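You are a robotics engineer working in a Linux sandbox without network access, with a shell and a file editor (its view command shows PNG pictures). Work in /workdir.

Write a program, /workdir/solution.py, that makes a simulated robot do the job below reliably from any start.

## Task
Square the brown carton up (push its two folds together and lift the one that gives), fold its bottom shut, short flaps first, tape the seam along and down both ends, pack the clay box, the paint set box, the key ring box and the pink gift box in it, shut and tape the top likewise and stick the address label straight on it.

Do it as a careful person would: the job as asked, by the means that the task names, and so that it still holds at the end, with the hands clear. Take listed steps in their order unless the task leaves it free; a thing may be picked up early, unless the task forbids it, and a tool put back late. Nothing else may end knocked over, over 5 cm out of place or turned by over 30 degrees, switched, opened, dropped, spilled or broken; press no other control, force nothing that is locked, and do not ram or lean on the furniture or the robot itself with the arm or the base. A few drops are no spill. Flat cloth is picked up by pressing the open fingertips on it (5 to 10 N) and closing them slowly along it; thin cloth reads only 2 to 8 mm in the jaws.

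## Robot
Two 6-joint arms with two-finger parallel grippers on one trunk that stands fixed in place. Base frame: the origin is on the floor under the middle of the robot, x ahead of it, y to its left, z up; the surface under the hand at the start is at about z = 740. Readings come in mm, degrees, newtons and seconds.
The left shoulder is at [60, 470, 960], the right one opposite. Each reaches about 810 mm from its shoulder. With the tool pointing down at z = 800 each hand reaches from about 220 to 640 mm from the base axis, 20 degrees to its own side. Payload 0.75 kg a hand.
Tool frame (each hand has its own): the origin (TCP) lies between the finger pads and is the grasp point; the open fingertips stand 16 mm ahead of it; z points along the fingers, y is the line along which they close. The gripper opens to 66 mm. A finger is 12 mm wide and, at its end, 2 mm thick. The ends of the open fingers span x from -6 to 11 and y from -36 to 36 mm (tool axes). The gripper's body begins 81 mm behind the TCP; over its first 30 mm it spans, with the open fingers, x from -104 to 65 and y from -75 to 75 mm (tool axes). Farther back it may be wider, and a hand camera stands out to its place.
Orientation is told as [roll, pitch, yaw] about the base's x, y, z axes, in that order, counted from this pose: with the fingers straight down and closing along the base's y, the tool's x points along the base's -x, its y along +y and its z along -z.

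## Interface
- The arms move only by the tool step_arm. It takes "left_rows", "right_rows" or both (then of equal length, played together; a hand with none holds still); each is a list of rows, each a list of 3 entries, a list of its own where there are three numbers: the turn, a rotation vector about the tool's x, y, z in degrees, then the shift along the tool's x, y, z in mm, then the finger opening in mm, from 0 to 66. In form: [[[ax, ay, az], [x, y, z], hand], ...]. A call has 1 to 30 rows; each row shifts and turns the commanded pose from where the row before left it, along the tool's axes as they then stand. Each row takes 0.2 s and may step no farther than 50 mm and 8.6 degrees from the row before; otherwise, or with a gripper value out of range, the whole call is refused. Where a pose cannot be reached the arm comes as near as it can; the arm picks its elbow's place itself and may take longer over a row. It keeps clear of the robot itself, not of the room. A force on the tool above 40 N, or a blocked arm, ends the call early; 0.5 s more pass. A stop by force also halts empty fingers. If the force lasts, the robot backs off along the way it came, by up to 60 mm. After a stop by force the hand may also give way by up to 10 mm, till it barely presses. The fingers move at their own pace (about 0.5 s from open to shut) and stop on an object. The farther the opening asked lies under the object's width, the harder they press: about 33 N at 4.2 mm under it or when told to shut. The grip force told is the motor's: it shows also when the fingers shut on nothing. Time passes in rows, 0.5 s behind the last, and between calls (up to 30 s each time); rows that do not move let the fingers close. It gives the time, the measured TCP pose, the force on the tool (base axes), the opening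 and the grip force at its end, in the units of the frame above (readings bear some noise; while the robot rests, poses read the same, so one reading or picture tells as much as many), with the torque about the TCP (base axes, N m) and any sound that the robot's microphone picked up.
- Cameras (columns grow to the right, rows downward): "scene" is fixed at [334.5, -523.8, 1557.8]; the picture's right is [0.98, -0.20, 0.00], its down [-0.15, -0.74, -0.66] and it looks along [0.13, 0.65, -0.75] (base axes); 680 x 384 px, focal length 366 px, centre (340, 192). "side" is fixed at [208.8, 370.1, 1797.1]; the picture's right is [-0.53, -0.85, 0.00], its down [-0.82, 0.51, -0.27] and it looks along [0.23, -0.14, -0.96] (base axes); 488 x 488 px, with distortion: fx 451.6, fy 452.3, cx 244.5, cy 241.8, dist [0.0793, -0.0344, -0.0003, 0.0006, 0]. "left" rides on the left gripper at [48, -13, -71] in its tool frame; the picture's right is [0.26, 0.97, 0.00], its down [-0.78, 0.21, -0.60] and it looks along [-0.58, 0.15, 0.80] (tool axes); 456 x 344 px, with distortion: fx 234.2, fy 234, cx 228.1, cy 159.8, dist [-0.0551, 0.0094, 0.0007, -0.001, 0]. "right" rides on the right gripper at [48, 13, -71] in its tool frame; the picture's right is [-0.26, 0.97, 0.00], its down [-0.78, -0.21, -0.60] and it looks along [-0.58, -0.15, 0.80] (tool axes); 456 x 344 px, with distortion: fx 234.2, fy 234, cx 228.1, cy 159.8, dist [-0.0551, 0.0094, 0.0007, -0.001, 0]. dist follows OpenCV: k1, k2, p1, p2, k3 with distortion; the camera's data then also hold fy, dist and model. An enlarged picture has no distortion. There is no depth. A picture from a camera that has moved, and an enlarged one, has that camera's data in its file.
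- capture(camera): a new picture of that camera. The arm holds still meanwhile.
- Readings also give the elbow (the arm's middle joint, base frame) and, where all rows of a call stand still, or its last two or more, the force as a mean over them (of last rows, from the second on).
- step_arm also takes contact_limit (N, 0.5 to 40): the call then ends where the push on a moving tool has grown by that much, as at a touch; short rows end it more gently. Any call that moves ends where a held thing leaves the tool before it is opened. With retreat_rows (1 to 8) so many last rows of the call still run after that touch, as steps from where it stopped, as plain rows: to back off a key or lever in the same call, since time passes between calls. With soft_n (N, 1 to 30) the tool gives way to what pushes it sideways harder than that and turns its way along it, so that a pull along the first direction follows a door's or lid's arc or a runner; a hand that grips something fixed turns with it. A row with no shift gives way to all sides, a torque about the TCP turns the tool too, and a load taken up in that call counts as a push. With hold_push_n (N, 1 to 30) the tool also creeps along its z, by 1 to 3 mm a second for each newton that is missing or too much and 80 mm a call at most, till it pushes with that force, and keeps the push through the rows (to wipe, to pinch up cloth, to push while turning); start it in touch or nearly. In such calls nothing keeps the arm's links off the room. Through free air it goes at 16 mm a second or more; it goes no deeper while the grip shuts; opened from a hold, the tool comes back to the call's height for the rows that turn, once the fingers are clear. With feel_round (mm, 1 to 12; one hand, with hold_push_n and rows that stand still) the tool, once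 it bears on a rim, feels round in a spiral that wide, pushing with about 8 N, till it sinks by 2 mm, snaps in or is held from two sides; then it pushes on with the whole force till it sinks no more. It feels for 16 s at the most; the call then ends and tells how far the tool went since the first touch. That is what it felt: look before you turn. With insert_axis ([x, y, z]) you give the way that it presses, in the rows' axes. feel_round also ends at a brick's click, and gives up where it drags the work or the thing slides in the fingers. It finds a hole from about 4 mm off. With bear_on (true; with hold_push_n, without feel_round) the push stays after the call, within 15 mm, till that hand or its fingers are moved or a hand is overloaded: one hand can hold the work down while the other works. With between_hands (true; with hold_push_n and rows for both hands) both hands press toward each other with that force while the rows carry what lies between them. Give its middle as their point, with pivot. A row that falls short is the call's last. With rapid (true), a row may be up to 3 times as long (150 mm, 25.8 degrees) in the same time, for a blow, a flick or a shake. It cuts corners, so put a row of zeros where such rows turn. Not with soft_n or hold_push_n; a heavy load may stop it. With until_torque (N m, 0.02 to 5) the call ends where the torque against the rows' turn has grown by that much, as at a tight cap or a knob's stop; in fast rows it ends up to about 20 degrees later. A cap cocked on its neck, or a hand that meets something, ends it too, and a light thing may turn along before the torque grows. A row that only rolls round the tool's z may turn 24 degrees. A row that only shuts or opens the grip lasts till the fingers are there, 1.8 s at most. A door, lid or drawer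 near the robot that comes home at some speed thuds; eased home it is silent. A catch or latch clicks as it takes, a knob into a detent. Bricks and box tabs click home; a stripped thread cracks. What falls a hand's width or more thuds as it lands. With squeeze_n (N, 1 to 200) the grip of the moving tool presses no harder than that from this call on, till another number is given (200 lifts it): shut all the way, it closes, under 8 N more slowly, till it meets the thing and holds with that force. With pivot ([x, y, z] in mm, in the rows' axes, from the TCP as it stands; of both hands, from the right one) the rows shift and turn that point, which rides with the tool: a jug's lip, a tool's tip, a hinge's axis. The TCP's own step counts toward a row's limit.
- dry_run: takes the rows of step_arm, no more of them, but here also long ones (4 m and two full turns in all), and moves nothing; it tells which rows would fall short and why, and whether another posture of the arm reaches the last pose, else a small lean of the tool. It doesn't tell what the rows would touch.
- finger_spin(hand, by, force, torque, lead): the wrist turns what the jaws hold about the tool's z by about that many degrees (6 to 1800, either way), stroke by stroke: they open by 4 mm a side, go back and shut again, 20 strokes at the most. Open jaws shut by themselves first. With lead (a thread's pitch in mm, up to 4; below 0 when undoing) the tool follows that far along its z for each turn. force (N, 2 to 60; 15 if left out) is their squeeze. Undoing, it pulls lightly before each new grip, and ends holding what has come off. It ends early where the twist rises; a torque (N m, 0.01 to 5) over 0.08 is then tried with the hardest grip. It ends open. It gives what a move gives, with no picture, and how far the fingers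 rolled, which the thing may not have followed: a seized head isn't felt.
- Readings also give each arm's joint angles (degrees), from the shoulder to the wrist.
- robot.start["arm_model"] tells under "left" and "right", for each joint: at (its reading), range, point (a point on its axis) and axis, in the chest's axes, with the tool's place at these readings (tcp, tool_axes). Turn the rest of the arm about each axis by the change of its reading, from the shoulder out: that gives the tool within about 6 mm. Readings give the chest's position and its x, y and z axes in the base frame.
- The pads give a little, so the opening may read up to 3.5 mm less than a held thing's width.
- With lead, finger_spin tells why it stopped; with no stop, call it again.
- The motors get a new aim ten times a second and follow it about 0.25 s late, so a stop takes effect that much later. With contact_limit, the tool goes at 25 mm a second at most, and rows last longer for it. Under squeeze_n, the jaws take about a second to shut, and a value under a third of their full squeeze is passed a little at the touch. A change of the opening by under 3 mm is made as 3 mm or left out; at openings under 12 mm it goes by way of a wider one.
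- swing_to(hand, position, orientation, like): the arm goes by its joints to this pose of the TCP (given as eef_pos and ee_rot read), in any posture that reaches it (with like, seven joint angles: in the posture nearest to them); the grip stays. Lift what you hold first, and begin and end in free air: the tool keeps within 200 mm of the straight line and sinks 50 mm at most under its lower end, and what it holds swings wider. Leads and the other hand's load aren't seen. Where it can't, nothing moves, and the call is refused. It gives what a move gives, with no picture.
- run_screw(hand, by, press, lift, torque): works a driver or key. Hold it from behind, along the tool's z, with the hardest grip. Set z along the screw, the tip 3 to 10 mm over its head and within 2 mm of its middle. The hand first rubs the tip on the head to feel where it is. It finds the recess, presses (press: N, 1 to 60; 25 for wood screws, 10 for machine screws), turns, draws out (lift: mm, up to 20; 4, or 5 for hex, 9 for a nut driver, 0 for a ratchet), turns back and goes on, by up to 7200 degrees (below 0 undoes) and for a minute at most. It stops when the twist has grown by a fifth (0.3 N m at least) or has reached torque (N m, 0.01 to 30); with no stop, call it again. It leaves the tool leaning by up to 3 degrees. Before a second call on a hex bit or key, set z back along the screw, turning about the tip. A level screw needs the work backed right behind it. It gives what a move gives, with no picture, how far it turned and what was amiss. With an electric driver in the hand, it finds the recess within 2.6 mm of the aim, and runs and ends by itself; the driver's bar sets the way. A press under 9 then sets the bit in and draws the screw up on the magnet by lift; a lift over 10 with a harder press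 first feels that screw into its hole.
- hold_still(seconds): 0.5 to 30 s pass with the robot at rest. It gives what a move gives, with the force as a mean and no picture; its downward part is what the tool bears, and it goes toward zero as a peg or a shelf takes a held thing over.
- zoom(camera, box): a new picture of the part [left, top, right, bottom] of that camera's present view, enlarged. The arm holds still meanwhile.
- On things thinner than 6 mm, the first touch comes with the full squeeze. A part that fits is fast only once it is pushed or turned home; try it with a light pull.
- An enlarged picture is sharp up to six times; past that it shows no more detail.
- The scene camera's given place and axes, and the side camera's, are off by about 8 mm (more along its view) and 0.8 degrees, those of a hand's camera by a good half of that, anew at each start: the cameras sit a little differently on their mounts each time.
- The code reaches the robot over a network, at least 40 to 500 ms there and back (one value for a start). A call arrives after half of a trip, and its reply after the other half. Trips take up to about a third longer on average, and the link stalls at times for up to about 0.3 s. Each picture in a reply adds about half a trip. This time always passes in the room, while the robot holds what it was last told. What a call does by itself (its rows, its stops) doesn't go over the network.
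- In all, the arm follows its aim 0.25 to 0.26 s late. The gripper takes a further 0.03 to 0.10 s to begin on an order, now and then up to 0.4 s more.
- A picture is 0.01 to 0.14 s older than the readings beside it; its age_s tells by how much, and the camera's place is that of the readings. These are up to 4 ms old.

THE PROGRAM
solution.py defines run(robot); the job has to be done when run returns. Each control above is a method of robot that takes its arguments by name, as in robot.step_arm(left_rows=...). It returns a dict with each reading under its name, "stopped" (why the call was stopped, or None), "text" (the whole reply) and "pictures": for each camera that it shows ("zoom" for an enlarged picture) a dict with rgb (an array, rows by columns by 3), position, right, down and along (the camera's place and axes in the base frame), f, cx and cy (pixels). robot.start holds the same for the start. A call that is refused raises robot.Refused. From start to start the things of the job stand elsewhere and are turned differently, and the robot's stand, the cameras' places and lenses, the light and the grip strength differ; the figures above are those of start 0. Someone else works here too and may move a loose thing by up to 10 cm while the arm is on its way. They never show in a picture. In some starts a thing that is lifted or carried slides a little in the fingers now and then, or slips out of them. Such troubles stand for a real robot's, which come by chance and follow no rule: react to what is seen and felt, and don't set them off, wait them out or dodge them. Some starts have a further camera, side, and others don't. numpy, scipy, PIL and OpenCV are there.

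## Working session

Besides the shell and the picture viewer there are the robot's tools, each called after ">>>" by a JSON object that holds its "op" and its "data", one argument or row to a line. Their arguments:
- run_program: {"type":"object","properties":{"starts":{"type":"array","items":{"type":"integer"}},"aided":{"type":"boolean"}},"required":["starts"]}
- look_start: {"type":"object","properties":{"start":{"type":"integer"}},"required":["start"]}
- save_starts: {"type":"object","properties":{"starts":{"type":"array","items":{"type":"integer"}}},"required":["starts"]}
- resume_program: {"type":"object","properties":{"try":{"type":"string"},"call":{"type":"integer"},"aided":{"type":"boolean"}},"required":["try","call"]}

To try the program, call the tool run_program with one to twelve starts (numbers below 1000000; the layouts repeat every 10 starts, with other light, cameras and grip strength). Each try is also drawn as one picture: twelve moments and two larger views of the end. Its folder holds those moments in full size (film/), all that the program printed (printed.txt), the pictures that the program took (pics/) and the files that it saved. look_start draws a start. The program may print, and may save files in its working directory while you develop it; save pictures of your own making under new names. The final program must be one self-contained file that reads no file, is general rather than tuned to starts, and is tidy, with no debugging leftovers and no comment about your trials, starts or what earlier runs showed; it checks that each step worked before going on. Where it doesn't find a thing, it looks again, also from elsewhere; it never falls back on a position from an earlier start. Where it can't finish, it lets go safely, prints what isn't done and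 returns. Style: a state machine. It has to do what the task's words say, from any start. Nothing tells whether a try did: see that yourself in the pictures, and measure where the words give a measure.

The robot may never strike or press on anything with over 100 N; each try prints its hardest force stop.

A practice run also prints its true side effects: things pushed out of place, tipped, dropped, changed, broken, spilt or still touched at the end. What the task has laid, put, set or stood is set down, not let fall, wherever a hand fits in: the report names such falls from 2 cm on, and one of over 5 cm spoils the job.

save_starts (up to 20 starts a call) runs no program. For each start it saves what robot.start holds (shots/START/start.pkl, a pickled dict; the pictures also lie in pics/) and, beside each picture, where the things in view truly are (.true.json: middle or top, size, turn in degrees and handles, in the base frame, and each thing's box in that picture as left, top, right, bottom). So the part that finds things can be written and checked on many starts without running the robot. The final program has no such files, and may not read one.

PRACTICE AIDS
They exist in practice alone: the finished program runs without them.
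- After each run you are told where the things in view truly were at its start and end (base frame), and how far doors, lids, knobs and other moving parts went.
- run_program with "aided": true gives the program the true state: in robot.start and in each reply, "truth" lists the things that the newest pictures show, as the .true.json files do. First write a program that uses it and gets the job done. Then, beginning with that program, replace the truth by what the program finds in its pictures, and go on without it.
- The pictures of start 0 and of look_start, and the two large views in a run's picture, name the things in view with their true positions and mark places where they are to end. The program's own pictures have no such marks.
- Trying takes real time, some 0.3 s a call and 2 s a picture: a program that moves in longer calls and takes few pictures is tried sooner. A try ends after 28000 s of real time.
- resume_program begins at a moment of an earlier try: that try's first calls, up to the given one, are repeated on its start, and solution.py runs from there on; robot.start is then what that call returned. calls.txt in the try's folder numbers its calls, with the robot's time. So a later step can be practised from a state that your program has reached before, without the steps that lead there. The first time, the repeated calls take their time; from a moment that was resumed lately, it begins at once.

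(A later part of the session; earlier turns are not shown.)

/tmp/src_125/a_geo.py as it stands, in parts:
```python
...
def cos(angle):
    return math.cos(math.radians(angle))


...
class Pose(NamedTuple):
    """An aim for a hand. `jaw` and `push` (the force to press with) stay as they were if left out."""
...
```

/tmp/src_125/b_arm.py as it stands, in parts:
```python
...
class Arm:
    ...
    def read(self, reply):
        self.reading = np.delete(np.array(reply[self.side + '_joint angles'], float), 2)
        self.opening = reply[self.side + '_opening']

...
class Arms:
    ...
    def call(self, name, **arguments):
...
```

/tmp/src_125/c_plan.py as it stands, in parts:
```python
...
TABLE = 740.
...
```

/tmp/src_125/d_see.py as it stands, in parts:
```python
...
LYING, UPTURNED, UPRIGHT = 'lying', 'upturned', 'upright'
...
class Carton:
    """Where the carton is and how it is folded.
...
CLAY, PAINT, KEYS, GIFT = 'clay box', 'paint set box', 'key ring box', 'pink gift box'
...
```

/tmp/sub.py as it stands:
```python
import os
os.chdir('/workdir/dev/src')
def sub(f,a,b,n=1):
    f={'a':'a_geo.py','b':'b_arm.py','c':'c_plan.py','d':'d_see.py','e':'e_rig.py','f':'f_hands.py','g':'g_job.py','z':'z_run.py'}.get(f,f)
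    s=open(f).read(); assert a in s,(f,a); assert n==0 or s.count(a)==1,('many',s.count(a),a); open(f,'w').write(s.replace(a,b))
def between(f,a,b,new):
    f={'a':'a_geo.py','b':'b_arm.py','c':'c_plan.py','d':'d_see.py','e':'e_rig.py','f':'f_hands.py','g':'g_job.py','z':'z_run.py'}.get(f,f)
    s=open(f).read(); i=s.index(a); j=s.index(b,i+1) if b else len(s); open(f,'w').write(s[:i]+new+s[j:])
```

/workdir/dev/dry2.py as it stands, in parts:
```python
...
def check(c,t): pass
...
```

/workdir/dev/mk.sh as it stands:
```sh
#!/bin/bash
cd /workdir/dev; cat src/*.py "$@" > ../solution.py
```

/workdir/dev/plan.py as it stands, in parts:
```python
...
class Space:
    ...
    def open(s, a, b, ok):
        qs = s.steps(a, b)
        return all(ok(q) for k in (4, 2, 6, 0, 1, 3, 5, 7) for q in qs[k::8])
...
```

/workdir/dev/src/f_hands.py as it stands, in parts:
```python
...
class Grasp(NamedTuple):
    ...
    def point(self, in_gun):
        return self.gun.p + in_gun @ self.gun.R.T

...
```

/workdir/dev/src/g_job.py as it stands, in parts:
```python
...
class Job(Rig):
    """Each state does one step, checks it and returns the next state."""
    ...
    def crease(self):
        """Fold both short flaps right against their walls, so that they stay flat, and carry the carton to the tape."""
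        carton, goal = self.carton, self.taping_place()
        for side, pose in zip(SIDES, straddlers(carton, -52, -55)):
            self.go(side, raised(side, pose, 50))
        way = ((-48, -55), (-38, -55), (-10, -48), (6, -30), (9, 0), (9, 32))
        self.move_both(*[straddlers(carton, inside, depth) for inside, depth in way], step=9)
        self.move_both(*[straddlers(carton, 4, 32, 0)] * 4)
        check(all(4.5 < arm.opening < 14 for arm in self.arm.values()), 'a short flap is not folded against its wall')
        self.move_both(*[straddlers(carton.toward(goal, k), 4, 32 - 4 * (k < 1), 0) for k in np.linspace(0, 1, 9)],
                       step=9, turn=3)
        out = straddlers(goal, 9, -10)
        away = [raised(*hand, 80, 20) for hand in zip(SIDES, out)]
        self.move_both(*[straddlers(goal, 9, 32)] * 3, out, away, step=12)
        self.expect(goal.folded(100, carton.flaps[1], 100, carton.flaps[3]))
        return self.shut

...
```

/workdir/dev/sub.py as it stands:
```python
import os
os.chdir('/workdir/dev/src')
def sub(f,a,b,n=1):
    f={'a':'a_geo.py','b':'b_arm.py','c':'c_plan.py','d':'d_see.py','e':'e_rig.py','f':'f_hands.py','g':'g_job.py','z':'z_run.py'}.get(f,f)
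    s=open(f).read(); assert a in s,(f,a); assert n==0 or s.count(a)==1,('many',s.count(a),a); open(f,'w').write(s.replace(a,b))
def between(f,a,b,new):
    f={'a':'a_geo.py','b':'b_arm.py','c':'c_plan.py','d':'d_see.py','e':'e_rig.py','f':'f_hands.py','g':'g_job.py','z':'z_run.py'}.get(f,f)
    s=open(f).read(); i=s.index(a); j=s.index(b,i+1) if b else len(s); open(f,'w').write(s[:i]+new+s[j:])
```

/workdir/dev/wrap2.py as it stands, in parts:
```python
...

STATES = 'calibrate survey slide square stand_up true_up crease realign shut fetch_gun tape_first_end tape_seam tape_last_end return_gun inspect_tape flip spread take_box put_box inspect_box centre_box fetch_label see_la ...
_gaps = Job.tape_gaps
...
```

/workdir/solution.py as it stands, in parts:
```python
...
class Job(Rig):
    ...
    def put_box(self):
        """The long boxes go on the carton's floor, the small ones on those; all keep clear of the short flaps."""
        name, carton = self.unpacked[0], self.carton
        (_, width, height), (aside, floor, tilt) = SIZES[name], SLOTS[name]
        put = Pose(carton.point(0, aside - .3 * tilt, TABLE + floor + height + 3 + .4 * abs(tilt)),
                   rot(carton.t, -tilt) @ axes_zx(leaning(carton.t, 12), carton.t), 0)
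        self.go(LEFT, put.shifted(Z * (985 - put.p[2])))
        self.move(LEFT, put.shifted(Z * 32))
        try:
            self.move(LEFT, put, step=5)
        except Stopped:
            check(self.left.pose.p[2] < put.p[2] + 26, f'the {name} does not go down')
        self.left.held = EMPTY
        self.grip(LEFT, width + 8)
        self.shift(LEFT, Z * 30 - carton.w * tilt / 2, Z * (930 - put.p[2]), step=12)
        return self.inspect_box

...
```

```bash
cd /workdir/dev; cp -r src /tmp/src_regrip; cp /tmp/src_125/* src/; sed -i 's/inspect_box centre_box fetch_label/inspect_box fetch_label/' wrap2.py
cat > /tmp/e2.py <<'E'
exec(open('/workdir/dev/sub.py').read())
sub('g','''        put = Pose(carton.point(0, aside - .3 * tilt, TABLE + floor + height + 3 + .4 * abs(tilt)),
''','''        midway = 2 - aside * cos(carton.skew)
        put = Pose(carton.point(midway, aside - .3 * tilt, TABLE + floor + height + 3 + .4 * abs(tilt)),
''')
sub('g','''        check(all(4.5 < arm.opening < 14 for arm in self.arm.values()), 'a short flap is not folded against its wall')
''','''        thinner, thicker = sorted(arm.opening for arm in self.arm.values())
        boxed_in = carton.stance == UPRIGHT and self.tries and 14 <= thicker < 33
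        check(thinner > 4.5 and (thicker < 14 or boxed_in), 'a short flap is not folded against its wall')
        if boxed_in:  # a flap that a box keeps off its wall stays flat too, once it has been held for a while
            self.call('hold_still', seconds=15)
''')
E
python3 /tmp/e2.py; cat > /tmp/x_block.py <<'E'
MAXFAIL=5
STOP='fetch_label'
_pb=Job.put_box
def put_box(s):
    c=s.carton; sign=1 if int(re.findall(r'\d+',os.getcwd()+'0')[-1][:-1] or 0)%2 else -1
    if s.unpacked[0]==CLAY: s.carton=Carton(c.stance,*(c.numbers[:2]+c.t[:2]*(14.5*sign)),*c.numbers[2:])
    try: return _pb(s)
    finally: s.carton=c
Job.put_box=put_box
E
./mk.sh wrap.py wrap2.py /tmp/x_block.py; python3 dry2.py 3 | head -3
```

```text
ended in fetch_label
  square right room 9 address label@1422 [ 330 -116  761];
  stand_up left room 8 room0@1449 [284  31 894];
```

>>> {"op": "run_program", "data": {
  "starts": [90,91,92,93,95,96],
  "aided": true
}}

```text
start 90: the program ran to its end; ended at 1149 s after 550 calls; force stops 0; side effects: none; picture: runs/128_start90/film.png
truly, at the start (base frame, mm): brown carton middle [430.0, 100.0, 742.0], turned -90.0 degrees; clay box middle [523.0, 544.0, 765.0], turned 8.0 degrees; brown carton inside top [385.0, 100.0, 818.0], turned -90.0 degrees; paint set box middle [530.0, 464.0, 763.0], turned 1.0 degrees; key ring box middle [538.0, 384.0, 761.0], turned 11.0 degrees; pink gift box middle [546.0, 305.0, 767.0], turned -2.0 degrees; address label middle [469.0, -250.0, 815.0], turned -90.0 degrees; brown carton back bottom flap middle [341.0, -50.0, 751.0], turned to 0.0 degrees (shut 90.0, open 0.0); brown carton front bottom flap middle [341.0, 100.0, 742.0], turned to 0.0 degrees (shut 90.0, open 0.0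); brown carton left bottom flap middle [345.0, 135.0, 748.0], turned to 0.0 degrees (shut 90.0, open 0.0); brown carton back wall middle [430.0, -50.0, 751.0], turned to 178.0 degrees (shut 90.0, open 0.0); brown carton left wall middle [430.0, 135.0, 748.0], turned to 2.0 degrees (shut 90.0, open 0.0); brown carton back top flap middle [519.0, -50.0, 751.0], turned to 0.0 degrees (shut 90.0, open 0.0); brown carton front top flap middle [519.0, 100.0, 742.0], turned to 0.0 degrees (shut 90.0, open 0.0); brown carton left top flap middle [515.0, 135.0, 748.0], turned to 0.0 degrees (shut 90.0, open 0.0); order ware board middle [529.0, 424.0, 744.0], turned 5.0 degrees
truly, at the end (base frame, mm): brown carton middle [371.0, -92.0, 792.0], turned 139.0 degrees; address label middle [469.0, -250.0, 815.0], turned -90.0 degrees; label feeder middle [495.0, -250.0, 777.0], turned -90.0 degrees; brown carton left top flap middle [474.0, -81.0, 831.0], turned to 101.7 degrees (shut 90.0, open 0.0); brown carton right top flap middle [363.0, 18.0, 830.0], turned to 103.4 degrees (shut 90.0, open 0.0); brown carton left wall middle [504.0, -104.0, 792.0], turned to 87.5 degrees (shut 90.0, open 0.0); brown carton right wall middle [334.0, 41.0, 792.0], turned to 87.5 degrees (shut 90.0, open 0.0); brown carton front top flap middle [396.0, -63.0, 843.0], turned to 90.5 degrees (shut 90.0, open 0.0); brown carton back top flap middle [441.0, 0.0, 843.0], turned to 90.7 degrees (shut 90.0, open 0.0); red tape gun middle [457.0, -409.0, 769.0], turned -1.0 degrees; brown carton back wall middle [466.0, 29.0, 792.0], turned to 92.5 degrees (shut 90.0, open 0.0)
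truly, parts that move: brown carton back bottom flap turns from 90 (shut) to 0 (open) degrees: 0 at the start, -2.8 to 90.7 on the way, 90 at the end; brown carton front bottom flap turns from 90 (shut) to 0 (open) degrees: 0 at the start, -1.7 to 90.7 on the way, 90 at the end; brown carton left bottom flap turns from 90 (shut) to 0 (open) degrees: 0 at the start, -0.7 to 172 on the way, 89.7 at the end; brown carton back wall turns from 90 (shut) to 0 (open) degrees: 178 at the start, 70.8 to 178 on the way, 92.5 at the end; brown carton left wall turns from 90 (shut) to 0 (open) degrees: 2 at the start, 2 to 109.2 on the way, 87.5 at the end; brown carton back top flap turns from 90 (shut) to 0 (open) degrees: 0 at the start, -117.9 to 90.7 on the way, 90.7 at the end; brown carton front top flap turns from 90 (shut) to 0 (open) degrees: 0 at the start, -119.4 to 90.7 on the way, 90.5 at the end; brown carton left top flap turns from 90 (shut) to 0 (open) degrees: 0 at the start, 0 to 172 on the way, 101.7 at the end
ended in fetch_label

start 91: the program ran to its end; ended at 1078 s after 557 calls; force stops 0; side effects: none; picture: runs/128_start91/film.png
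truly, at the start (base frame, mm): brown carton middle [430.0, 100.0, 742.0], turned -90.0 degrees; clay box middle [463.0, 557.0, 765.0], turned -4.0 degrees; brown carton inside top [385.0, 100.0, 818.0], turned -90.0 degrees; paint set box middle [453.0, 478.0, 763.0], turned -11.0 degrees; key ring box middle [443.0, 399.0, 761.0], turned -1.0 degrees; pink gift box middle [433.0, 319.0, 767.0], turned -14.0 degrees; address label middle [469.0, -250.0, 815.0], turned -90.0 degrees; brown carton back bottom flap middle [341.0, -50.0, 751.0], turned to 0.0 degrees (shut 90.0, open 0.0); brown carton front bottom flap middle [341.0, 100.0, 742.0], turned to 0.0 degrees (shut 90.0, open 0.0); brown carton left bottom flap middle [345.0, 135.0, 748.0], turned to 0.0 degrees (shut 90.0, open 0.0); brown carton back wall middle [430.0, -50.0, 751.0], turned to 178.0 degrees (shut 90.0, open 0.0); brown carton left wall middle [430.0, 135.0, 748.0], turned to 2.0 degrees (shut 90.0, open 0.0); brown carton back top flap middle [519.0, -50.0, 751.0], turned to 0.0 degrees (shut 90.0, open 0.0); brown carton front top flap middle [519.0, 100.0, 742.0], turned to 0.0 degrees (shut 90.0, open 0.0); brown carton left top flap middle [515.0, 135.0, 748.0], turned to 0.0 degrees (shut 90.0, open 0.0); order ware board middle [443.0, 439.0, 744.0], turned -7.0 degrees
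truly, at the end (base frame, mm): brown carton middle [367.0, -86.0, 792.0], turned 140.0 degrees; address label middle [469.0, -250.0, 815.0], turned -90.0 degrees; label feeder middle [495.0, -250.0, 777.0], turned -90.0 degrees; brown carton right top flap middle [358.0, 23.0, 836.0], turned to 94.1 degrees (shut 90.0, open 0.0); brown carton left top flap middle [471.0, -74.0, 829.0], turned to 105.0 degrees (shut 90.0, open 0.0); brown carton left wall middle [500.0, -97.0, 792.0], turned to 88.2 degrees (shut 90.0, open 0.0); brown carton right wall middle [328.0, 46.0, 792.0], turned to 88.2 degrees (shut 90.0, open 0.0); brown carton front top flap middle [391.0, -57.0, 843.0], turned to 90.6 degrees (shut 90.0, open 0.0); brown carton back top flap middle [437.0, 6.0, 843.0], turned to 90.5 degrees (shut 90.0, open 0.0); red tape gun middle [451.0, -406.0, 769.0], turned -1.0 degrees; brown carton back wall middle [462.0, 35.0, 792.0], turned to 91.8 degrees (shut 90.0, open 0.0)
truly, parts that move: brown carton back bottom flap turns from 90 (shut) to 0 (open) degrees: 0 at the start, -3.8 to 90.7 on the way, 90 at the end; brown carton front bottom flap turns from 90 (shut) to 0 (open) degrees: 0 at the start, -1.5 to 90.7 on the way, 90 at the end; brown carton left bottom flap turns from 90 (shut) to 0 (open) degrees: 0 at the start, -0.4 to 172 on the way, 89.7 at the end; brown carton back wall turns from 90 (shut) to 0 (open) degrees: 178 at the start, 71.7 to 178 on the way, 91.8 at the end; brown carton left wall turns from 90 (shut) to 0 (open) degrees: 2 at the start, 2 to 108.3 on the way, 88.2 at the end; brown carton back top flap turns from 90 (shut) to 0 (open) degrees: 0 at the start, -112 to 90.5 on the way, 90.5 at the end; brown carton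 front top flap turns from 90 (shut) to 0 (open) degrees: 0 at the start, -118.8 to 90.9 on the way, 90.6 at the end; brown carton left top flap turns from 90 (shut) to 0 (open) degrees: 0 at the start, 0 to 172 on the way, 105 at the end
crease: a short flap is not folded against its wall
ended in fetch_label

start 92: the program ran to its end; ended at 1432 s after 664 calls; force stops 0; side effects: none; picture: runs/128_start92/film.png
truly, at the start (base frame, mm): brown carton middle [448.0, 87.0, 742.0], turned -97.0 degrees; clay box middle [449.0, 291.0, 765.0], turned 175.0 degrees; brown carton inside top [404.0, 92.0, 818.0], turned -97.0 degrees; paint set box middle [460.0, 370.0, 763.0], turned 168.0 degrees; key ring box middle [471.0, 449.0, 761.0], turned 178.0 degrees; pink gift box middle [482.0, 528.0, 767.0], turned 165.0 degrees; address label middle [481.0, -255.0, 815.0], turned -96.0 degrees; brown carton back bottom flap middle [342.0, -51.0, 751.0], turned to 0.0 degrees (shut 90.0, open 0.0); brown carton back wall middle [430.0, -62.0, 751.0], turned to 178.0 degrees (shut 90.0, open 0.0); brown carton front bottom flap middle [360.0, 98.0, 742.0], turned to 0.0 degrees (shut 90.0, open 0.0); order ware board middle [471.0, 409.0, 744.0], turned 172.0 degrees; brown carton left bottom flap middle [368.0, 132.0, 748.0], turned to 0.0 degrees (shut 90.0, open 0.0); brown carton left wall middle [452.0, 122.0, 748.0], turned to 2.0 degrees (shut 90.0, open 0.0); brown carton back top flap middle [518.0, -73.0, 751.0], turned to 0.0 degrees (shut 90.0, open 0.0); brown carton front top flap middle [536.0, 76.0, 742.0], turned to 0.0 degrees (shut 90.0, open 0.0); brown carton left top flap middle [537.0, 111.0, 748.0], turned to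 0.0 degrees (shut 90.0, open 0.0)
truly, at the end (base frame, mm): brown carton middle [371.0, -94.0, 792.0], turned 139.0 degrees; address label middle [481.0, -255.0, 815.0], turned -96.0 degrees; label feeder middle [507.0, -258.0, 777.0], turned -96.0 degrees; brown carton right top flap middle [363.0, 16.0, 829.0], turned to 105.2 degrees (shut 90.0, open 0.0); brown carton left top flap middle [474.0, -84.0, 831.0], turned to 101.7 degrees (shut 90.0, open 0.0); brown carton left wall middle [504.0, -107.0, 792.0], turned to 87.6 degrees (shut 90.0, open 0.0); brown carton right wall middle [334.0, 39.0, 792.0], turned to 87.6 degrees (shut 90.0, open 0.0); brown carton front top flap middle [396.0, -65.0, 843.0], turned to 90.5 degrees (shut 90.0, open 0.0); brown carton back top flap middle [441.0, -3.0, 843.0], turned to 90.7 degrees (shut 90.0, open 0.0); red tape gun middle [453.0, -436.0, 769.0], turned -3.0 degrees; brown carton back wall middle [466.0, 26.0, 792.0], turned to 92.4 degrees (shut 90.0, open 0.0)
truly, parts that move: brown carton back bottom flap turns from 90 (shut) to 0 (open) degrees: 0 at the start, -4.3 to 90.7 on the way, 90 at the end; brown carton back wall turns from 90 (shut) to 0 (open) degrees: 178 at the start, 71.7 to 178 on the way, 92.4 at the end; brown carton front bottom flap turns from 90 (shut) to 0 (open) degrees: 0 at the start, 0 to 90.6 on the way, 90 at the end; brown carton left bottom flap turns from 90 (shut) to 0 (open) degrees: 0 at the start, -0.6 to 172 on the way, 89.7 at the end; brown carton left wall turns from 90 (shut) to 0 (open) degrees: 2 at the start, 2 to 108.3 on the way, 87.6 at the end; brown carton back top flap turns from 90 (shut) to 0 (open) degrees: 0 at the start, -111.3 to 90.8 on the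 way, 90.7 at the end; brown carton front top flap turns from 90 (shut) to 0 (open) degrees: 0 at the start, -120 to 90.6 on the way, 90.5 at the end; brown carton left top flap turns from 90 (shut) to 0 (open) degrees: 0 at the start, 0 to 172 on the way, 101.7 at the end
inspect_tape: the tape has gaps
ended in fetch_label

start 93: the program ran to its end; ended at 1138 s after 551 calls; force stops 0; side effects: none; picture: runs/128_start93/film.png
truly, at the start (base frame, mm): clay box middle [466.0, 301.0, 765.0], turned -167.0 degrees; brown carton inside top [417.0, 118.0, 818.0], turned -106.0 degrees; paint set box middle [453.0, 380.0, 763.0], turned -174.0 degrees; key ring box middle [439.0, 458.0, 761.0], turned -164.0 degrees; pink gift box middle [425.0, 537.0, 767.0], turned -177.0 degrees; address label middle [423.0, -260.0, 815.0], turned -94.0 degrees; red tape gun middle [457.0, -412.0, 769.0], turned -2.0 degrees; order ware board middle [450.0, 420.0, 744.0], turned -170.0 degrees; orange t-shirt middle [694.0, -658.0, 772.0], its own corners (two of the hem, then the upper outer ends) [[690.0, -579.0, 741.0], [698.0, -651.0, 741.0], [596.0, -707.0, 741.0], [771.0, -603.0, 741.0]], the middle of its top edge [672.0, -742.0, 745.0], 21% lying open; door lever middle [89.0, 671.0, 1021.0], turned to -0.0 degrees (shut 0.0, open 40.0); brown carton left bottom flap middle [387.0, 162.0, 748.0], turned to 0.0 degrees (shut 90.0, open 0.0); label feeder middle [449.0, -262.0, 777.0], turned -94.0 degrees; brown carton front bottom flap middle [374.0, 129.0, 742.0], turned to 0.0 degrees (shut 90.0, open 0.0); brown carton left wall middle [469.0, 139.0, 748.0], turned to 2.0 degrees (shut 90.0, open 0.0)
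truly, at the end (base frame, mm): brown carton middle [373.0, -104.0, 792.0], turned 140.0 degrees; address label middle [423.0, -260.0, 815.0], turned -94.0 degrees; label feeder middle [449.0, -262.0, 777.0], turned -94.0 degrees; brown carton left top flap middle [477.0, -93.0, 831.0], turned to 102.3 degrees (shut 90.0, open 0.0); brown carton left wall middle [506.0, -116.0, 792.0], turned to 88.0 degrees (shut 90.0, open 0.0); brown carton right top flap middle [364.0, 6.0, 829.0], turned to 105.6 degrees (shut 90.0, open 0.0); brown carton right wall middle [336.0, 29.0, 792.0], turned to 88.0 degrees (shut 90.0, open 0.0); brown carton front top flap middle [398.0, -75.0, 843.0], turned to 90.5 degrees (shut 90.0, open 0.0); brown carton back top flap middle [444.0, -13.0, 842.0], turned to 90.8 degrees (shut 90.0, open 0.0); red tape gun middle [453.0, -413.0, 769.0], turned -3.0 degrees; brown carton back wall middle [469.0, 17.0, 792.0], turned to 92.0 degrees (shut 90.0, open 0.0)
truly, parts that move: door lever turns from 0 (shut) to 40 (open) degrees: -0 at the start, -0 to -0 on the way, -0 at the end; brown carton left bottom flap turns from 90 (shut) to 0 (open) degrees: 0 at the start, -0.8 to 172 on the way, 89.7 at the end; brown carton front bottom flap turns from 90 (shut) to 0 (open) degrees: 0 at the start, 0 to 90.8 on the way, 90 at the end; brown carton left wall turns from 90 (shut) to 0 (open) degrees: 2 at the start, 2 to 109.7 on the way, 88 at the end; brown carton back bottom flap turns from 90 (shut) to 0 (open) degrees: 0 at the start, -3.3 to 90.8 on the way, 90 at the end; brown carton left top flap turns from 90 (shut) to 0 (open) degrees: 0 at the start, 0 to 172 on the way, 102.3 at the end; brown carton front top flap turns from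 90 (shut) to 0 (open) degrees: 0 at the start, -119.7 to 90.8 on the way, 90.5 at the end; brown carton right bottom flap turns from 90 (shut) to 0 (open) degrees: -0 at the start, -0.5 to 172 on the way, 89.7 at the end
ended in fetch_label

start 95: the program ran to its end; ended at 1328 s after 668 calls; force stops 0; side effects: none; picture: runs/128_start95/film.png
truly, at the start (base frame, mm): brown carton middle [480.0, 100.0, 742.0], turned -90.0 degrees; clay box middle [462.0, 573.0, 765.0], turned 0.0 degrees; brown carton inside top [435.0, 100.0, 818.0], turned -90.0 degrees; paint set box middle [458.0, 494.0, 763.0], turned -7.0 degrees; key ring box middle [454.0, 414.0, 761.0], turned 3.0 degrees; pink gift box middle [451.0, 334.0, 767.0], turned -10.0 degrees; address label middle [519.0, -250.0, 815.0], turned -90.0 degrees; brown carton back bottom flap middle [391.0, -50.0, 751.0], turned to 0.0 degrees (shut 90.0, open 0.0); brown carton front bottom flap middle [391.0, 100.0, 742.0], turned to 0.0 degrees (shut 90.0, open 0.0); brown carton back wall middle [480.0, -50.0, 751.0], turned to 178.0 degrees (shut 90.0, open 0.0); brown carton left bottom flap middle [395.0, 135.0, 748.0], turned to 0.0 degrees (shut 90.0, open 0.0); order ware board middle [451.0, 454.0, 744.0], turned -3.0 degrees; brown carton left wall middle [480.0, 135.0, 748.0], turned to 2.0 degrees (shut 90.0, open 0.0); brown carton back top flap middle [569.0, -50.0, 751.0], turned to 0.0 degrees (shut 90.0, open 0.0); brown carton front top flap middle [569.0, 100.0, 742.0], turned to 0.0 degrees (shut 90.0, open 0.0); brown carton left top flap middle [565.0, 135.0, 748.0], turned to 0.0 degrees (shut 90.0, open 0.0)
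truly, at the end (base frame, mm): brown carton middle [361.0, -56.0, 792.0], turned 142.0 degrees; address label middle [519.0, -250.0, 815.0], turned -90.0 degrees; brown carton right top flap middle [349.0, 52.0, 836.0], turned to 94.6 degrees (shut 90.0, open 0.0); label feeder middle [545.0, -250.0, 777.0], turned -90.0 degrees; brown carton left top flap middle [466.0, -41.0, 829.0], turned to 105.0 degrees (shut 90.0, open 0.0); brown carton left wall middle [495.0, -62.0, 792.0], turned to 88.4 degrees (shut 90.0, open 0.0); brown carton right wall middle [319.0, 75.0, 792.0], turned to 88.4 degrees (shut 90.0, open 0.0); brown carton front top flap middle [385.0, -26.0, 843.0], turned to 90.6 degrees (shut 90.0, open 0.0); brown carton back top flap middle [429.0, 38.0, 843.0], turned to 90.5 degrees (shut 90.0, open 0.0); red tape gun middle [509.0, -407.0, 769.0], turned -2.0 degrees; brown carton back wall middle [453.0, 68.0, 792.0], turned to 91.6 degrees (shut 90.0, open 0.0)
truly, parts that move: brown carton back bottom flap turns from 90 (shut) to 0 (open) degrees: 0 at the start, -3.9 to 90.7 on the way, 90 at the end; brown carton front bottom flap turns from 90 (shut) to 0 (open) degrees: 0 at the start, 0 to 90.6 on the way, 90 at the end; brown carton back wall turns from 90 (shut) to 0 (open) degrees: 178 at the start, 71 to 178 on the way, 91.6 at the end; brown carton left bottom flap turns from 90 (shut) to 0 (open) degrees: 0 at the start, -0.4 to 172 on the way, 89.7 at the end; brown carton left wall turns from 90 (shut) to 0 (open) degrees: 2 at the start, 2 to 109 on the way, 88.4 at the end; brown carton back top flap turns from 90 (shut) to 0 (open) degrees: 0 at the start, -113.1 to 90.6 on the way, 90.5 at the end; brown carton front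 top flap turns from 90 (shut) to 0 (open) degrees: 0 at the start, -120.2 to 90.9 on the way, 90.6 at the end; brown carton left top flap turns from 90 (shut) to 0 (open) degrees: 0 at the start, 0 to 172 on the way, 105 at the end
crease: a short flap is not folded against its wall
tape_seam: the tape gun is not to be seen in the hand
inspect_tape: the tape has gaps
ended in fetch_label

start 96: the program ran to its end; ended at 1064 s after 560 calls; force stops 0; side effects: none; picture: runs/128_start96/film.png
truly, at the start (base frame, mm): brown carton middle [430.0, 100.0, 742.0], turned -90.0 degrees; clay box middle [434.0, 284.0, 765.0], turned 179.0 degrees; brown carton inside top [385.0, 100.0, 818.0], turned -90.0 degrees; paint set box middle [439.0, 364.0, 763.0], turned 172.0 degrees; key ring box middle [445.0, 444.0, 761.0], turned -178.0 degrees; pink gift box middle [451.0, 524.0, 767.0], turned 169.0 degrees; address label middle [469.0, -250.0, 815.0], turned -90.0 degrees; brown carton back bottom flap middle [341.0, -50.0, 751.0], turned to 0.0 degrees (shut 90.0, open 0.0); brown carton front bottom flap middle [341.0, 100.0, 742.0], turned to 0.0 degrees (shut 90.0, open 0.0); brown carton left bottom flap middle [345.0, 135.0, 748.0], turned to 0.0 degrees (shut 90.0, open 0.0); brown carton back wall middle [430.0, -50.0, 751.0], turned to 178.0 degrees (shut 90.0, open 0.0); brown carton left wall middle [430.0, 135.0, 748.0], turned to 2.0 degrees (shut 90.0, open 0.0); order ware board middle [447.0, 404.0, 744.0], turned 176.0 degrees; brown carton back top flap middle [519.0, -50.0, 751.0], turned to 0.0 degrees (shut 90.0, open 0.0); brown carton front top flap middle [519.0, 100.0, 742.0], turned to 0.0 degrees (shut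 90.0, open 0.0); brown carton left top flap middle [515.0, 135.0, 748.0], turned to 0.0 degrees (shut 90.0, open 0.0)
truly, at the end (base frame, mm): brown carton middle [375.0, -90.0, 792.0], turned 140.0 degrees; address label middle [469.0, -250.0, 815.0], turned -90.0 degrees; label feeder middle [495.0, -250.0, 777.0], turned -90.0 degrees; brown carton right top flap middle [367.0, 19.0, 829.0], turned to 104.9 degrees (shut 90.0, open 0.0); brown carton left top flap middle [479.0, -79.0, 836.0], turned to 94.6 degrees (shut 90.0, open 0.0); brown carton left wall middle [508.0, -102.0, 792.0], turned to 88.0 degrees (shut 90.0, open 0.0); brown carton right wall middle [338.0, 43.0, 792.0], turned to 88.0 degrees (shut 90.0, open 0.0); brown carton front top flap middle [400.0, -61.0, 843.0], turned to 90.2 degrees (shut 90.0, open 0.0); brown carton back top flap middle [446.0, 1.0, 843.0], turned to 90.8 degrees (shut 90.0, open 0.0); red tape gun middle [453.0, -410.0, 769.0], turned -1.0 degrees; brown carton back wall middle [471.0, 30.0, 792.0], turned to 92.0 degrees (shut 90.0, open 0.0)
truly, parts that move: brown carton back bottom flap turns from 90 (shut) to 0 (open) degrees: 0 at the start, -2.5 to 90.9 on the way, 90 at the end; brown carton front bottom flap turns from 90 (shut) to 0 (open) degrees: 0 at the start, 0 to 91 on the way, 90 at the end; brown carton left bottom flap turns from 90 (shut) to 0 (open) degrees: 0 at the start, -0.2 to 172 on the way, 89.7 at the end; brown carton back wall turns from 90 (shut) to 0 (open) degrees: 178 at the start, 70.7 to 178 on the way, 92 at the end; brown carton left wall turns from 90 (shut) to 0 (open) degrees: 2 at the start, 2 to 109.3 on the way, 88 at the end; brown carton back top flap turns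 from 90 (shut) to 0 (open) degrees: 0 at the start, -115.7 to 90.8 on the way, 90.8 at the end; brown carton front top flap turns from 90 (shut) to 0 (open) degrees: 0 at the start, -118.3 to 90.4 on the way, 90.2 at the end; brown carton left top flap turns from 90 (shut) to 0 (open) degrees: 0 at the start, 0 to 141.5 on the way, 94.6 at the end
crease: a short flap is not folded against its wall
ended in fetch_label
```

```bash
cd /workdir; cp dev/clean_125.py solution.py
for r in 128_start92 128_start95 127_start97; do echo == $r; grep "STATE\|FAILED\|gaps\|grasp" runs/$r/log.txt | awk '/fetch_gun/{f=1} f' | grep -v "box\|spread\|flip" | cut -c1-130; done
```

```text
== 128_start92
152 STATE fetch_gun t 354.0 tries 0
164 STATE tape_first_end t 389.4 tries 0
167    grasp [ 82.9  -7.5 -12.1   0. ] true [ 83.5  -4.6 -12.9  -0.3   4.2] o 21.7 grip 33.5
193 STATE tape_seam t 444.1 tries 0
195    grasp [84.1 -7.5 -8.5  0. ] true [ 82.9  -3.4 -14.3   0.1   3.6] o 21.7 grip 32.8
200    grasp [85.1 -7.5 -8.5  0. ] true [ 83.5  -3.9 -14.6  -1.    3. ] o 21.7 grip 32.6
208 STATE tape_last_end t 485.9 tries 0
236 STATE return_gun t 533.5 tries 0
244 STATE inspect_tape t 559.2 tries 0
258    gaps 1
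258 FAILED inspect_tape Trouble('the tape has gaps') 
258 STATE recover t 582.2 tries 0
262 STATE shut t 592.8 tries 0
282 STATE fetch_gun t 637.8 tries 0
295 STATE tape_first_end t 674.4 tries 0
298    grasp [84.  -5.1 -7.1  0. ] true [ 83.2  -1.5 -11.8  -0.2   3.6] o 21.7 grip 33.2
331 STATE tape_seam t 736.5 tries 0
333    grasp [84.6 -5.1 -7.1  0. ] true [ 83.5  -1.3 -12.9   0.4   2.8] o 21.7 grip 32.8
338    grasp [85.2 -5.1 -7.1  0. ] true [ 84.2  -2.  -12.4  -0.    3.1] o 21.7 grip 33.0
346 STATE tape_last_end t 779.1 tries 0
376 STATE return_gun t 828.5 tries 0
384 STATE inspect_tape t 854.5 tries 1
398    gaps 0
520 STATE true_up t 1116.3 tries 0
526 STATE crease t 1121.1 tries 0
532 STATE shut t 1145.2 tries 0
553 STATE fetch_gun t 1197.5 tries 0
565 STATE tape_first_end t 1233.3 tries 0
568    grasp [ 82.6  -4.1 -12.1   0. ] true [ 82.9  -1.  -12.2  -0.4   4.7] o 21.7 grip 33.2
595 STATE tape_seam t 1289.6 tries 0
597    grasp [84.4 -4.1 -8.7  0. ] true [ 83.5  -0.5 -13.6   0.4   2.9] o 21.7 grip 33.0
602    grasp [85.  -4.1 -8.7  0. ] true [ 83.8  -0.5 -13.7  -0.4   2.7] o 21.7 grip 32.4
610 STATE tape_last_end t 1331.3 tries 0
638 STATE return_gun t 1379.0 tries 0
646 STATE inspect_tape t 1405.2 tries 0
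660    gaps 0
660 STATE fetch_label t 1429.7 tries 0
== 128_start95
164 STATE fetch_gun t 348.3 tries 0
177 STATE tape_first_end t 381.6 tries 0
180    grasp [82.6 -6.6 -9.3  0. ] true [82.5 -2.6 -9.4  0.3  5.5] o 21.6 grip 32.7
208 STATE tape_seam t 433.4 tries 0
210    grasp [83.9 -6.6 -9.3  0. ] true [ 82.   -2.5 -11.1   0.8   4.8] o 21.6 grip 32.7
215    grasp [84.5 -6.6 -9.3  0. ] true [ 83.1  -2.2 -11.7   0.3   3.4] o 21.6 grip 33.2
223 STATE tape_last_end t 472.6 tries 0
254 STATE return_gun t 518.6 tries 0
262 STATE inspect_tape t 543.5 tries 0
276    gaps 0
403 STATE true_up t 782.9 tries 0
409 STATE crease t 787.0 tries 0
413 FAILED crease Trouble('a short flap is not folded against its wall') 
413 STATE recover t 801.7 tries 0
427 STATE true_up t 826.5 tries 0
433 STATE crease t 831.7 tries 1
440 STATE shut t 868.1 tries 0
461 STATE fetch_gun t 916.7 tries 0
472 STATE tape_first_end t 949.1 tries 0
475    grasp [ 82.1  -7.  -12.6   0. ] true [82.8 -2.9 -9.8  0.3  4.5] o 21.6 grip 33.0
503 STATE tape_seam t 1000.9 tries 0
504 FAILED tape_seam Trouble('the tape gun is not to be seen in the hand') 
504 STATE recover t 1000.9 tries 0
509 STATE return_gun t 1011.8 tries 0
517 STATE inspect_tape t 1034.6 tries 0
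531    gaps 13
531 FAILED inspect_tape Trouble('the tape has gaps') 
531 STATE recover t 1057.7 tries 0
535 STATE shut t 1067.4 tries 0
555 STATE fetch_gun t 1108.9 tries 0
567 STATE tape_first_end t 1141.9 tries 0
570    grasp [ 81.4  -5.2 -10.8   0. ] true [82.2 -0.6 -8.1  0.   4.5] o 21.6 grip 32.8
597 STATE tape_seam t 1192.8 tries 1
599    grasp [ 82.1  -5.2 -10.8   0. ] true [81.8 -2.4 -9.8  1.4  3.7] o 21.6 grip 33.4
604    grasp [ 82.2  -5.3 -10.8   0. ] true [82.2 -2.4 -9.7  0.4  2.8] o 21.6 grip 33.1
612 STATE tape_last_end t 1233.3 tries 0
642 STATE return_gun t 1278.8 tries 0
650 STATE inspect_tape t 1303.7 tries 1
664    gaps 0
664 STATE fetch_label t 1326.4 tries 0
== 127_start97
154 STATE fetch_gun t 363.7 tries 0
165 STATE tape_first_end t 397.1 tries 0
168    grasp [ 81.5  -4.  -10.9   0. ] true [ 81.3   0.7 -12.8   0.7   2.3] o 21.8 grip 20.9
196 STATE tape_seam t 454.2 tries 0
198    grasp [ 82.   -4.  -10.9   0. ] true [ 81.8  -0.9 -12.9   1.7   2. ] o 21.8 grip 20.9
203    grasp [ 82.   -4.  -10.9   0. ] true [ 81.6  -2.6 -12.7   1.1   1.3] o 21.8 grip 21.1
211 STATE tape_last_end t 497.2 tries 0
240 STATE return_gun t 550.0 tries 0
248 STATE inspect_tape t 575.5 tries 0
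262    gaps 1
262 FAILED inspect_tape Trouble('the tape has gaps') 
262 STATE recover t 599.0 tries 0
266 STATE shut t 610.0 tries 0
286 STATE fetch_gun t 654.4 tries 0
296 STATE tape_first_end t 686.6 tries 0
299    grasp [ 81.2  -4.6 -12.7   0. ] true [ 81.   -0.3 -14.6   0.8   3.1] o 21.8 grip 20.6
333 STATE tape_seam t 751.9 tries 0
335    grasp [ 81.6  -4.6 -12.7   0. ] true [ 80.9  -5.8 -15.3   1.4   1.9] o 21.8 grip 21.5
340    grasp [ 82.   -4.6 -12.7   0. ] true [ 81.5  -7.1 -15.2   1.    1.1] o 21.8 grip 21.2
348 STATE tape_last_end t 794.9 tries 0
395 STATE return_gun t 868.0 tries 0
403 STATE inspect_tape t 893.3 tries 1
417    gaps 0
530 STATE recover t 1135.1 tries 0
547 STATE recover t 1162.6 tries 0
564 STATE recover t 1189.3 tries 0
662 STATE true_up t 1346.4 tries 0
668 STATE crease t 1352.2 tries 0
674 STATE shut t 1374.7 tries 0
```

```bash
cd /workdir; sed -n 1588,1800p solution.py
```

```text
    # ---- taping

    def hold_gun(self, grasp):
        self.grasp, arm = grasp, self.right
        arm.spot, arm.load = grasp.point(ROLLER), (GUN_MASS, grasp.point(GUN_CENTRE))
        arm.held = np.column_stack([grasp.point(GUN_BALLS[:, :3]), GUN_BALLS[:, 3]])

    def roll(self, *stops, step=6, turn=2.5):
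        self.move(RIGHT, *[taping(self.carton, self.grasp, *stop) for stop in stops], step=step, turn=turn)
        check(16 < self.right.opening < 32, 'the tape gun has left the hand')

    def roller_height(self):
        return self.right.point(self.right.spot)[2] - self.carton.top

    def see_grasp(self, view, under_way=True):
        """Measure how the gun sits in the hand: much as before, unless it has slipped.

        Once taping is under way, the tape at the roller hides how far the gun has slid."""
        hand, before, slide = self.right.pose, self.grasp._replace(give=0), .1 if under_way else 8

        def model(x):
            gun = Grasp(*x).gun
            return posed(HANDLE_AND_TAPE, hand.p + hand.R @ gun.p, hand.R @ gun.R)

        def fitted(start, sink):
            return fit([view], model, start, (5.5, slide, sink, .1), amber, (45, 28, 16, 9, 5, 3, 3), step=4)

        result = fitted(before, slide / 2)
        if result.share < .5:
            slipped = [fitted(before._replace(slant=slant, deep=deep), 6) for slant in (75, 90) for deep in (-11, 8)]
            result = max(result, *slipped, key=lambda other: other.share + .12 * (other is result))
        check(result.share > .35, 'the tape gun is not to be seen in the hand')
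        self.hold_gun(Grasp(*result.x[:3]))

    def see_seam(self, first=-100):
        """Find the dark line between the flaps in a picture of the left hand, which looks along it."""
        view, carton = self.picture(LEFT), self.carton
        s, w = first + np.arange(0, 121, 6.), np.arange(-30, 30.1, .5)
        light = view.sample(brightness, view.project(carton.point(s[:, None, None], w[:, None], carton.top)))
        light = np.nan_to_num(light, nan=255) / np.median(np.nan_to_num(light, nan=255), 1)[:, None]
        dark = light.min(1) < .75
        if dark.sum() > 10:
            line, misses = np.polyfit(s[dark], w[light.argmin(1)][dark], 1, full=True)[:2]
            if misses < dark.sum():
                self.expect(Carton(carton.stance, *carton.point(0, line[1], 0)[:2],
                                   carton.heading - heading((1, line[0])), *carton.numbers[3:]))
        return view

    def gun_path(self, place, grasp, lift):
        """The way to rear the gun up, from the heading nearest to its own with which the wrist can take it."""
        for yaw in np.arange(place[2], place[2] - 25, -1):
            path = propping((*place[:2], yaw), self.home, grasp, lift)
            if all(self.right.postures(pose, 1, 4) for pose in path):
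                return path
        raise Unreachable('the hand cannot turn to the tape gun')

    def fetch_gun(self):
        """Take the gun by its handle, rear it up and bend the wrist for taping."""
        self.find(GUN, RIGHT, self.place[GUN], 130)
        path = self.gun_path(self.place[GUN], PICK, 1)
        pick = path[0].having(jaw=44)
        check(clearance(pick, [self.obstacles[LABEL]]) > -2, 'the tape gun lies too near the label feeder')
        self.go(RIGHT, pick.shifted(Z * 70))
        self.move(RIGHT, pick, step=8)
        self.settle(RIGHT)
        self.grip(RIGHT, 0)
        check(18 < self.right.opening < 25, 'the handle is not between the fingers')
        del self.obstacles[GUN]
        self.right.load = (.4, NIP)
        self.move(RIGHT, *path[1:], step=12)
        self.hold_gun(Grasp())
        self.shift(RIGHT, Z * 60, step=12)
        self.play({RIGHT: joint_path(self.right, [self.right.posture, GUN_UP, GATES[1]], 0, 30, 5)})
        self.swing(RIGHT, GATES[-1])
        return self.tape_first_end

    def carry_gun(self, *stop):
        q = self.right.solve(taping(self.carton, self.grasp, *stop), GATES[-1])
        self.play({RIGHT: joint_path(self.right, [self.right.posture, q], 0, 30, 5)})

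    def press_wall(self, end, leans, zigzag, spare):
        """Press the tape on to an end wall at these heights; at the spare ones if the last three drew no tape."""
        inward, s, sag, rips = -self.carton.t * end, 124, 0, Counter()
        asides = np.append(np.resize((-5, 5), len(zigzag))[::-1], np.zeros(len(spare))) + end + 1

        def press(*stops, step=3):
            lean = np.interp(height, (-47, -13), leans) * end
            self.roll(*[((s + off) * end, height + sag, lean, inward * push, 0, aside) for off, push in stops],
                      step=step, turn=2)
            rips[height] += self.heard('rip') and not self.heard('snap')
            self.hold_gun(self.grasp._replace(give=-end * np.interp(self.right.opening - self.snug, *GIVING)))

        height, aside = zigzag[0], 0
        press((19, 0), step=8)
        for height, aside in zip(zigzag + spare, asides):
            if height in spare and any(rips[spot] for spot in zigzag[-3:] + spare):
                break
            press((6, 0), (1, 2))
            for _ in range(5):
                sag = np.clip(sag - .6 * (self.roller_height() - height), -10, 12)
                press((0, WALL_PUSH))
                lacking = WALL_PUSH - self.right.pressing(inward)
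                s = np.clip(s - 1.5 * lacking, 116, 132)
                if lacking < .5 and abs(self.roller_height() - height) < 4:
                    break
            self.shift(RIGHT, -inward * 6)
        self.shift(RIGHT, Z * 4 - inward * 8)
        self.hold_gun(self.grasp._replace(give=0))
        check(any(rips.values()) or self.carton.stance in self.taped, 'no tape came off on an end wall')

    def rear_gun(self):
        """Bring the gun upright from the first end. If the arm stalls so far out, it must at least come nearer."""
        elbow = self.right.q[2]
        try:
            self.roll((-140, 14, -50, ZERO, -6), step=3)
            self.roll((-135, 32, -25, ZERO, -10), (-110, 34, 0, ZERO, -10))
        except Stopped:
            check(self.right.q[2] > elbow + .5, 'the arm cannot lift the tape gun')
            return False
        return True

    def tape_first_end(self):
        """Start the tape low on the right end wall, and take it up over the edge."""
        self.carry_gun(-160, 40, -20)
        self.snug = self.right.opening
        self.see_grasp(self.see_seam(), under_way=False)
        self.press_wall(-1, (54, 62), (-50, -46, -41, -34, -27, -20, -13), (-23, -16))
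        while not self.rear_gun():
            self.move(LEFT, seam_holder(self.carton, 0, 2, 24), step=3)
        return self.tape_seam

    def tape_seam(self):
        """Roll along the seam. The left hand makes way once the tape holds the flaps, and comes back behind the gun."""
        self.see_grasp(self.see_seam())
        carton = self.carton
        self.roll((-97, 22, 0), (-97, 9, 0, -Z * 8), step=3)
        height = self.roller_height()
        self.roll((-97, height, 0, -Z * 12), (-14, height, 0, -Z * 12), step=5)
        self.shift(LEFT, ZERO, Z * 30, carton.t * 85)
        self.see_grasp(self.see_seam(-12))
        carton = self.carton
        self.shift(LEFT, Z * 30 + carton.w * 170 - carton.t * 85)
        self.roll((0, height, 0, -Z * 12), (110, height, 27, -Z * 12), step=5)
        self.roll(*[(105, height, 48 - 2 * push, -Z * push) for push in np.arange(9.5, 4, -.7)])
        self.go(LEFT, top_holder(carton, 35).shifted(carton.w * 40))
        self.move(LEFT, top_holder(carton, 8))
        self.move(LEFT, top_holder(carton, 2, 24), step=5)
        self.roll((104, 30, 45), (140, 30, 60))
        return self.tape_last_end

    def tape_last_end(self):
        """Take the tape down the left end wall, and draw the gun away so that it cuts."""
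        self.press_wall(1, (62, 72), (-13, -20, -27, -33, -40, -44), (-42, -47))
        self.roll((144, 0, 54), (190, 45, 42, ZERO, -5), step=8)
        self.shift(LEFT, ZERO, Z * 50)
        self.park(LEFT)
        self.roll((150, 50, 10, ZERO, -8), step=20, turn=4)
        self.taped.add(self.carton.stance)
        return self.return_gun

    def return_gun(self):
        """Lay the gun back where it was found."""
        arm, home = self.right, self.home
        self.hold_gun(self.grasp._replace(give=0))
        path = self.gun_path(home, self.grasp, 2)[::-1]
        self.play({RIGHT: joint_path(arm, [arm.posture, GATES[-1]], 0, 30, 5)})
        self.swing(RIGHT, GATES[1])
        above = arm.solve(path[0].shifted(Z * 60), GUN_UP)
        self.play({RIGHT: joint_path(arm, [arm.posture, GUN_UP, above], 0, 30, 5)})
        self.move(RIGHT, path[0], step=10)
        arm.load, arm.held, arm.spot = (.4, NIP), EMPTY, TIP
        self.move(RIGHT, *path[1:], step=12)
        arm.load, self.grasp = NO_LOAD, None
        self.note(GUN, home)
        self.grip(RIGHT, 50)
        self.shift(RIGHT, Z * 80)
        return self.inspect_tape

    def tape_gaps(self):
        """How many spots along the seam and down the ends lack tape, which is warmer in colour than the card."""
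        carton, gaps = self.see_carton(self.carton.folded(100, 45, 100, 45)), 0

        def warmer(view, spots):
            across = spots[:, None] + np.outer((-12, -7, 7, 12, -48, -40, 40, 48), carton.w)
            warm = view.sample(warmth, view.project(across))
            warm = warm[np.isfinite(warm).all(1)]
            return warm[:, :4].mean(1) - np.median(warm[:, 4:], 1)

        views = self.close_ups(carton.point(0, 0, carton.top), 400)
        spots = [(carton.point(s, 0, carton.top), Z) for s in np.linspace(-100, 100, 12)]
        for side, end in zip(SIDES, (1, -1)):
            wall = carton.point(113.5 * end, 0, carton.top - np.arange(14., 49)[:, None])
            spots += [(spot, carton.t * end) for spot in wall[::17]]
            bearing = heading(carton.t * end - carton.w * .6)
            for view in self.look(side, carton.point(85 * end, 0, carton.top - 10), bearing, 45, 270):
                views.append(view)
                excess = warmer(view, wall)
                gaps += len(excess) > 0 and excess.min() < .65 * np.median(excess)
        for spot, out in spots:
            excess = [e for view in views if unit(view.pose.p - spot) @ out > .25 for e in warmer(view, spot[None])]
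            gaps += bool(excess) and max(excess) < .05
        return gaps

    def inspect_tape(self):
        """See that the gun is back and that the tape is whole."""
        self.find(GUN, RIGHT, self.home, 130)
        check(not self.tape_gaps(), 'the tape has gaps')
        self.done.add(BOTTOM if self.carton.stance == UPTURNED else TOP)
        return self.flip if self.carton.stance == UPTURNED else self.fetch_label

    # ---- packing

    def flip(self):
```

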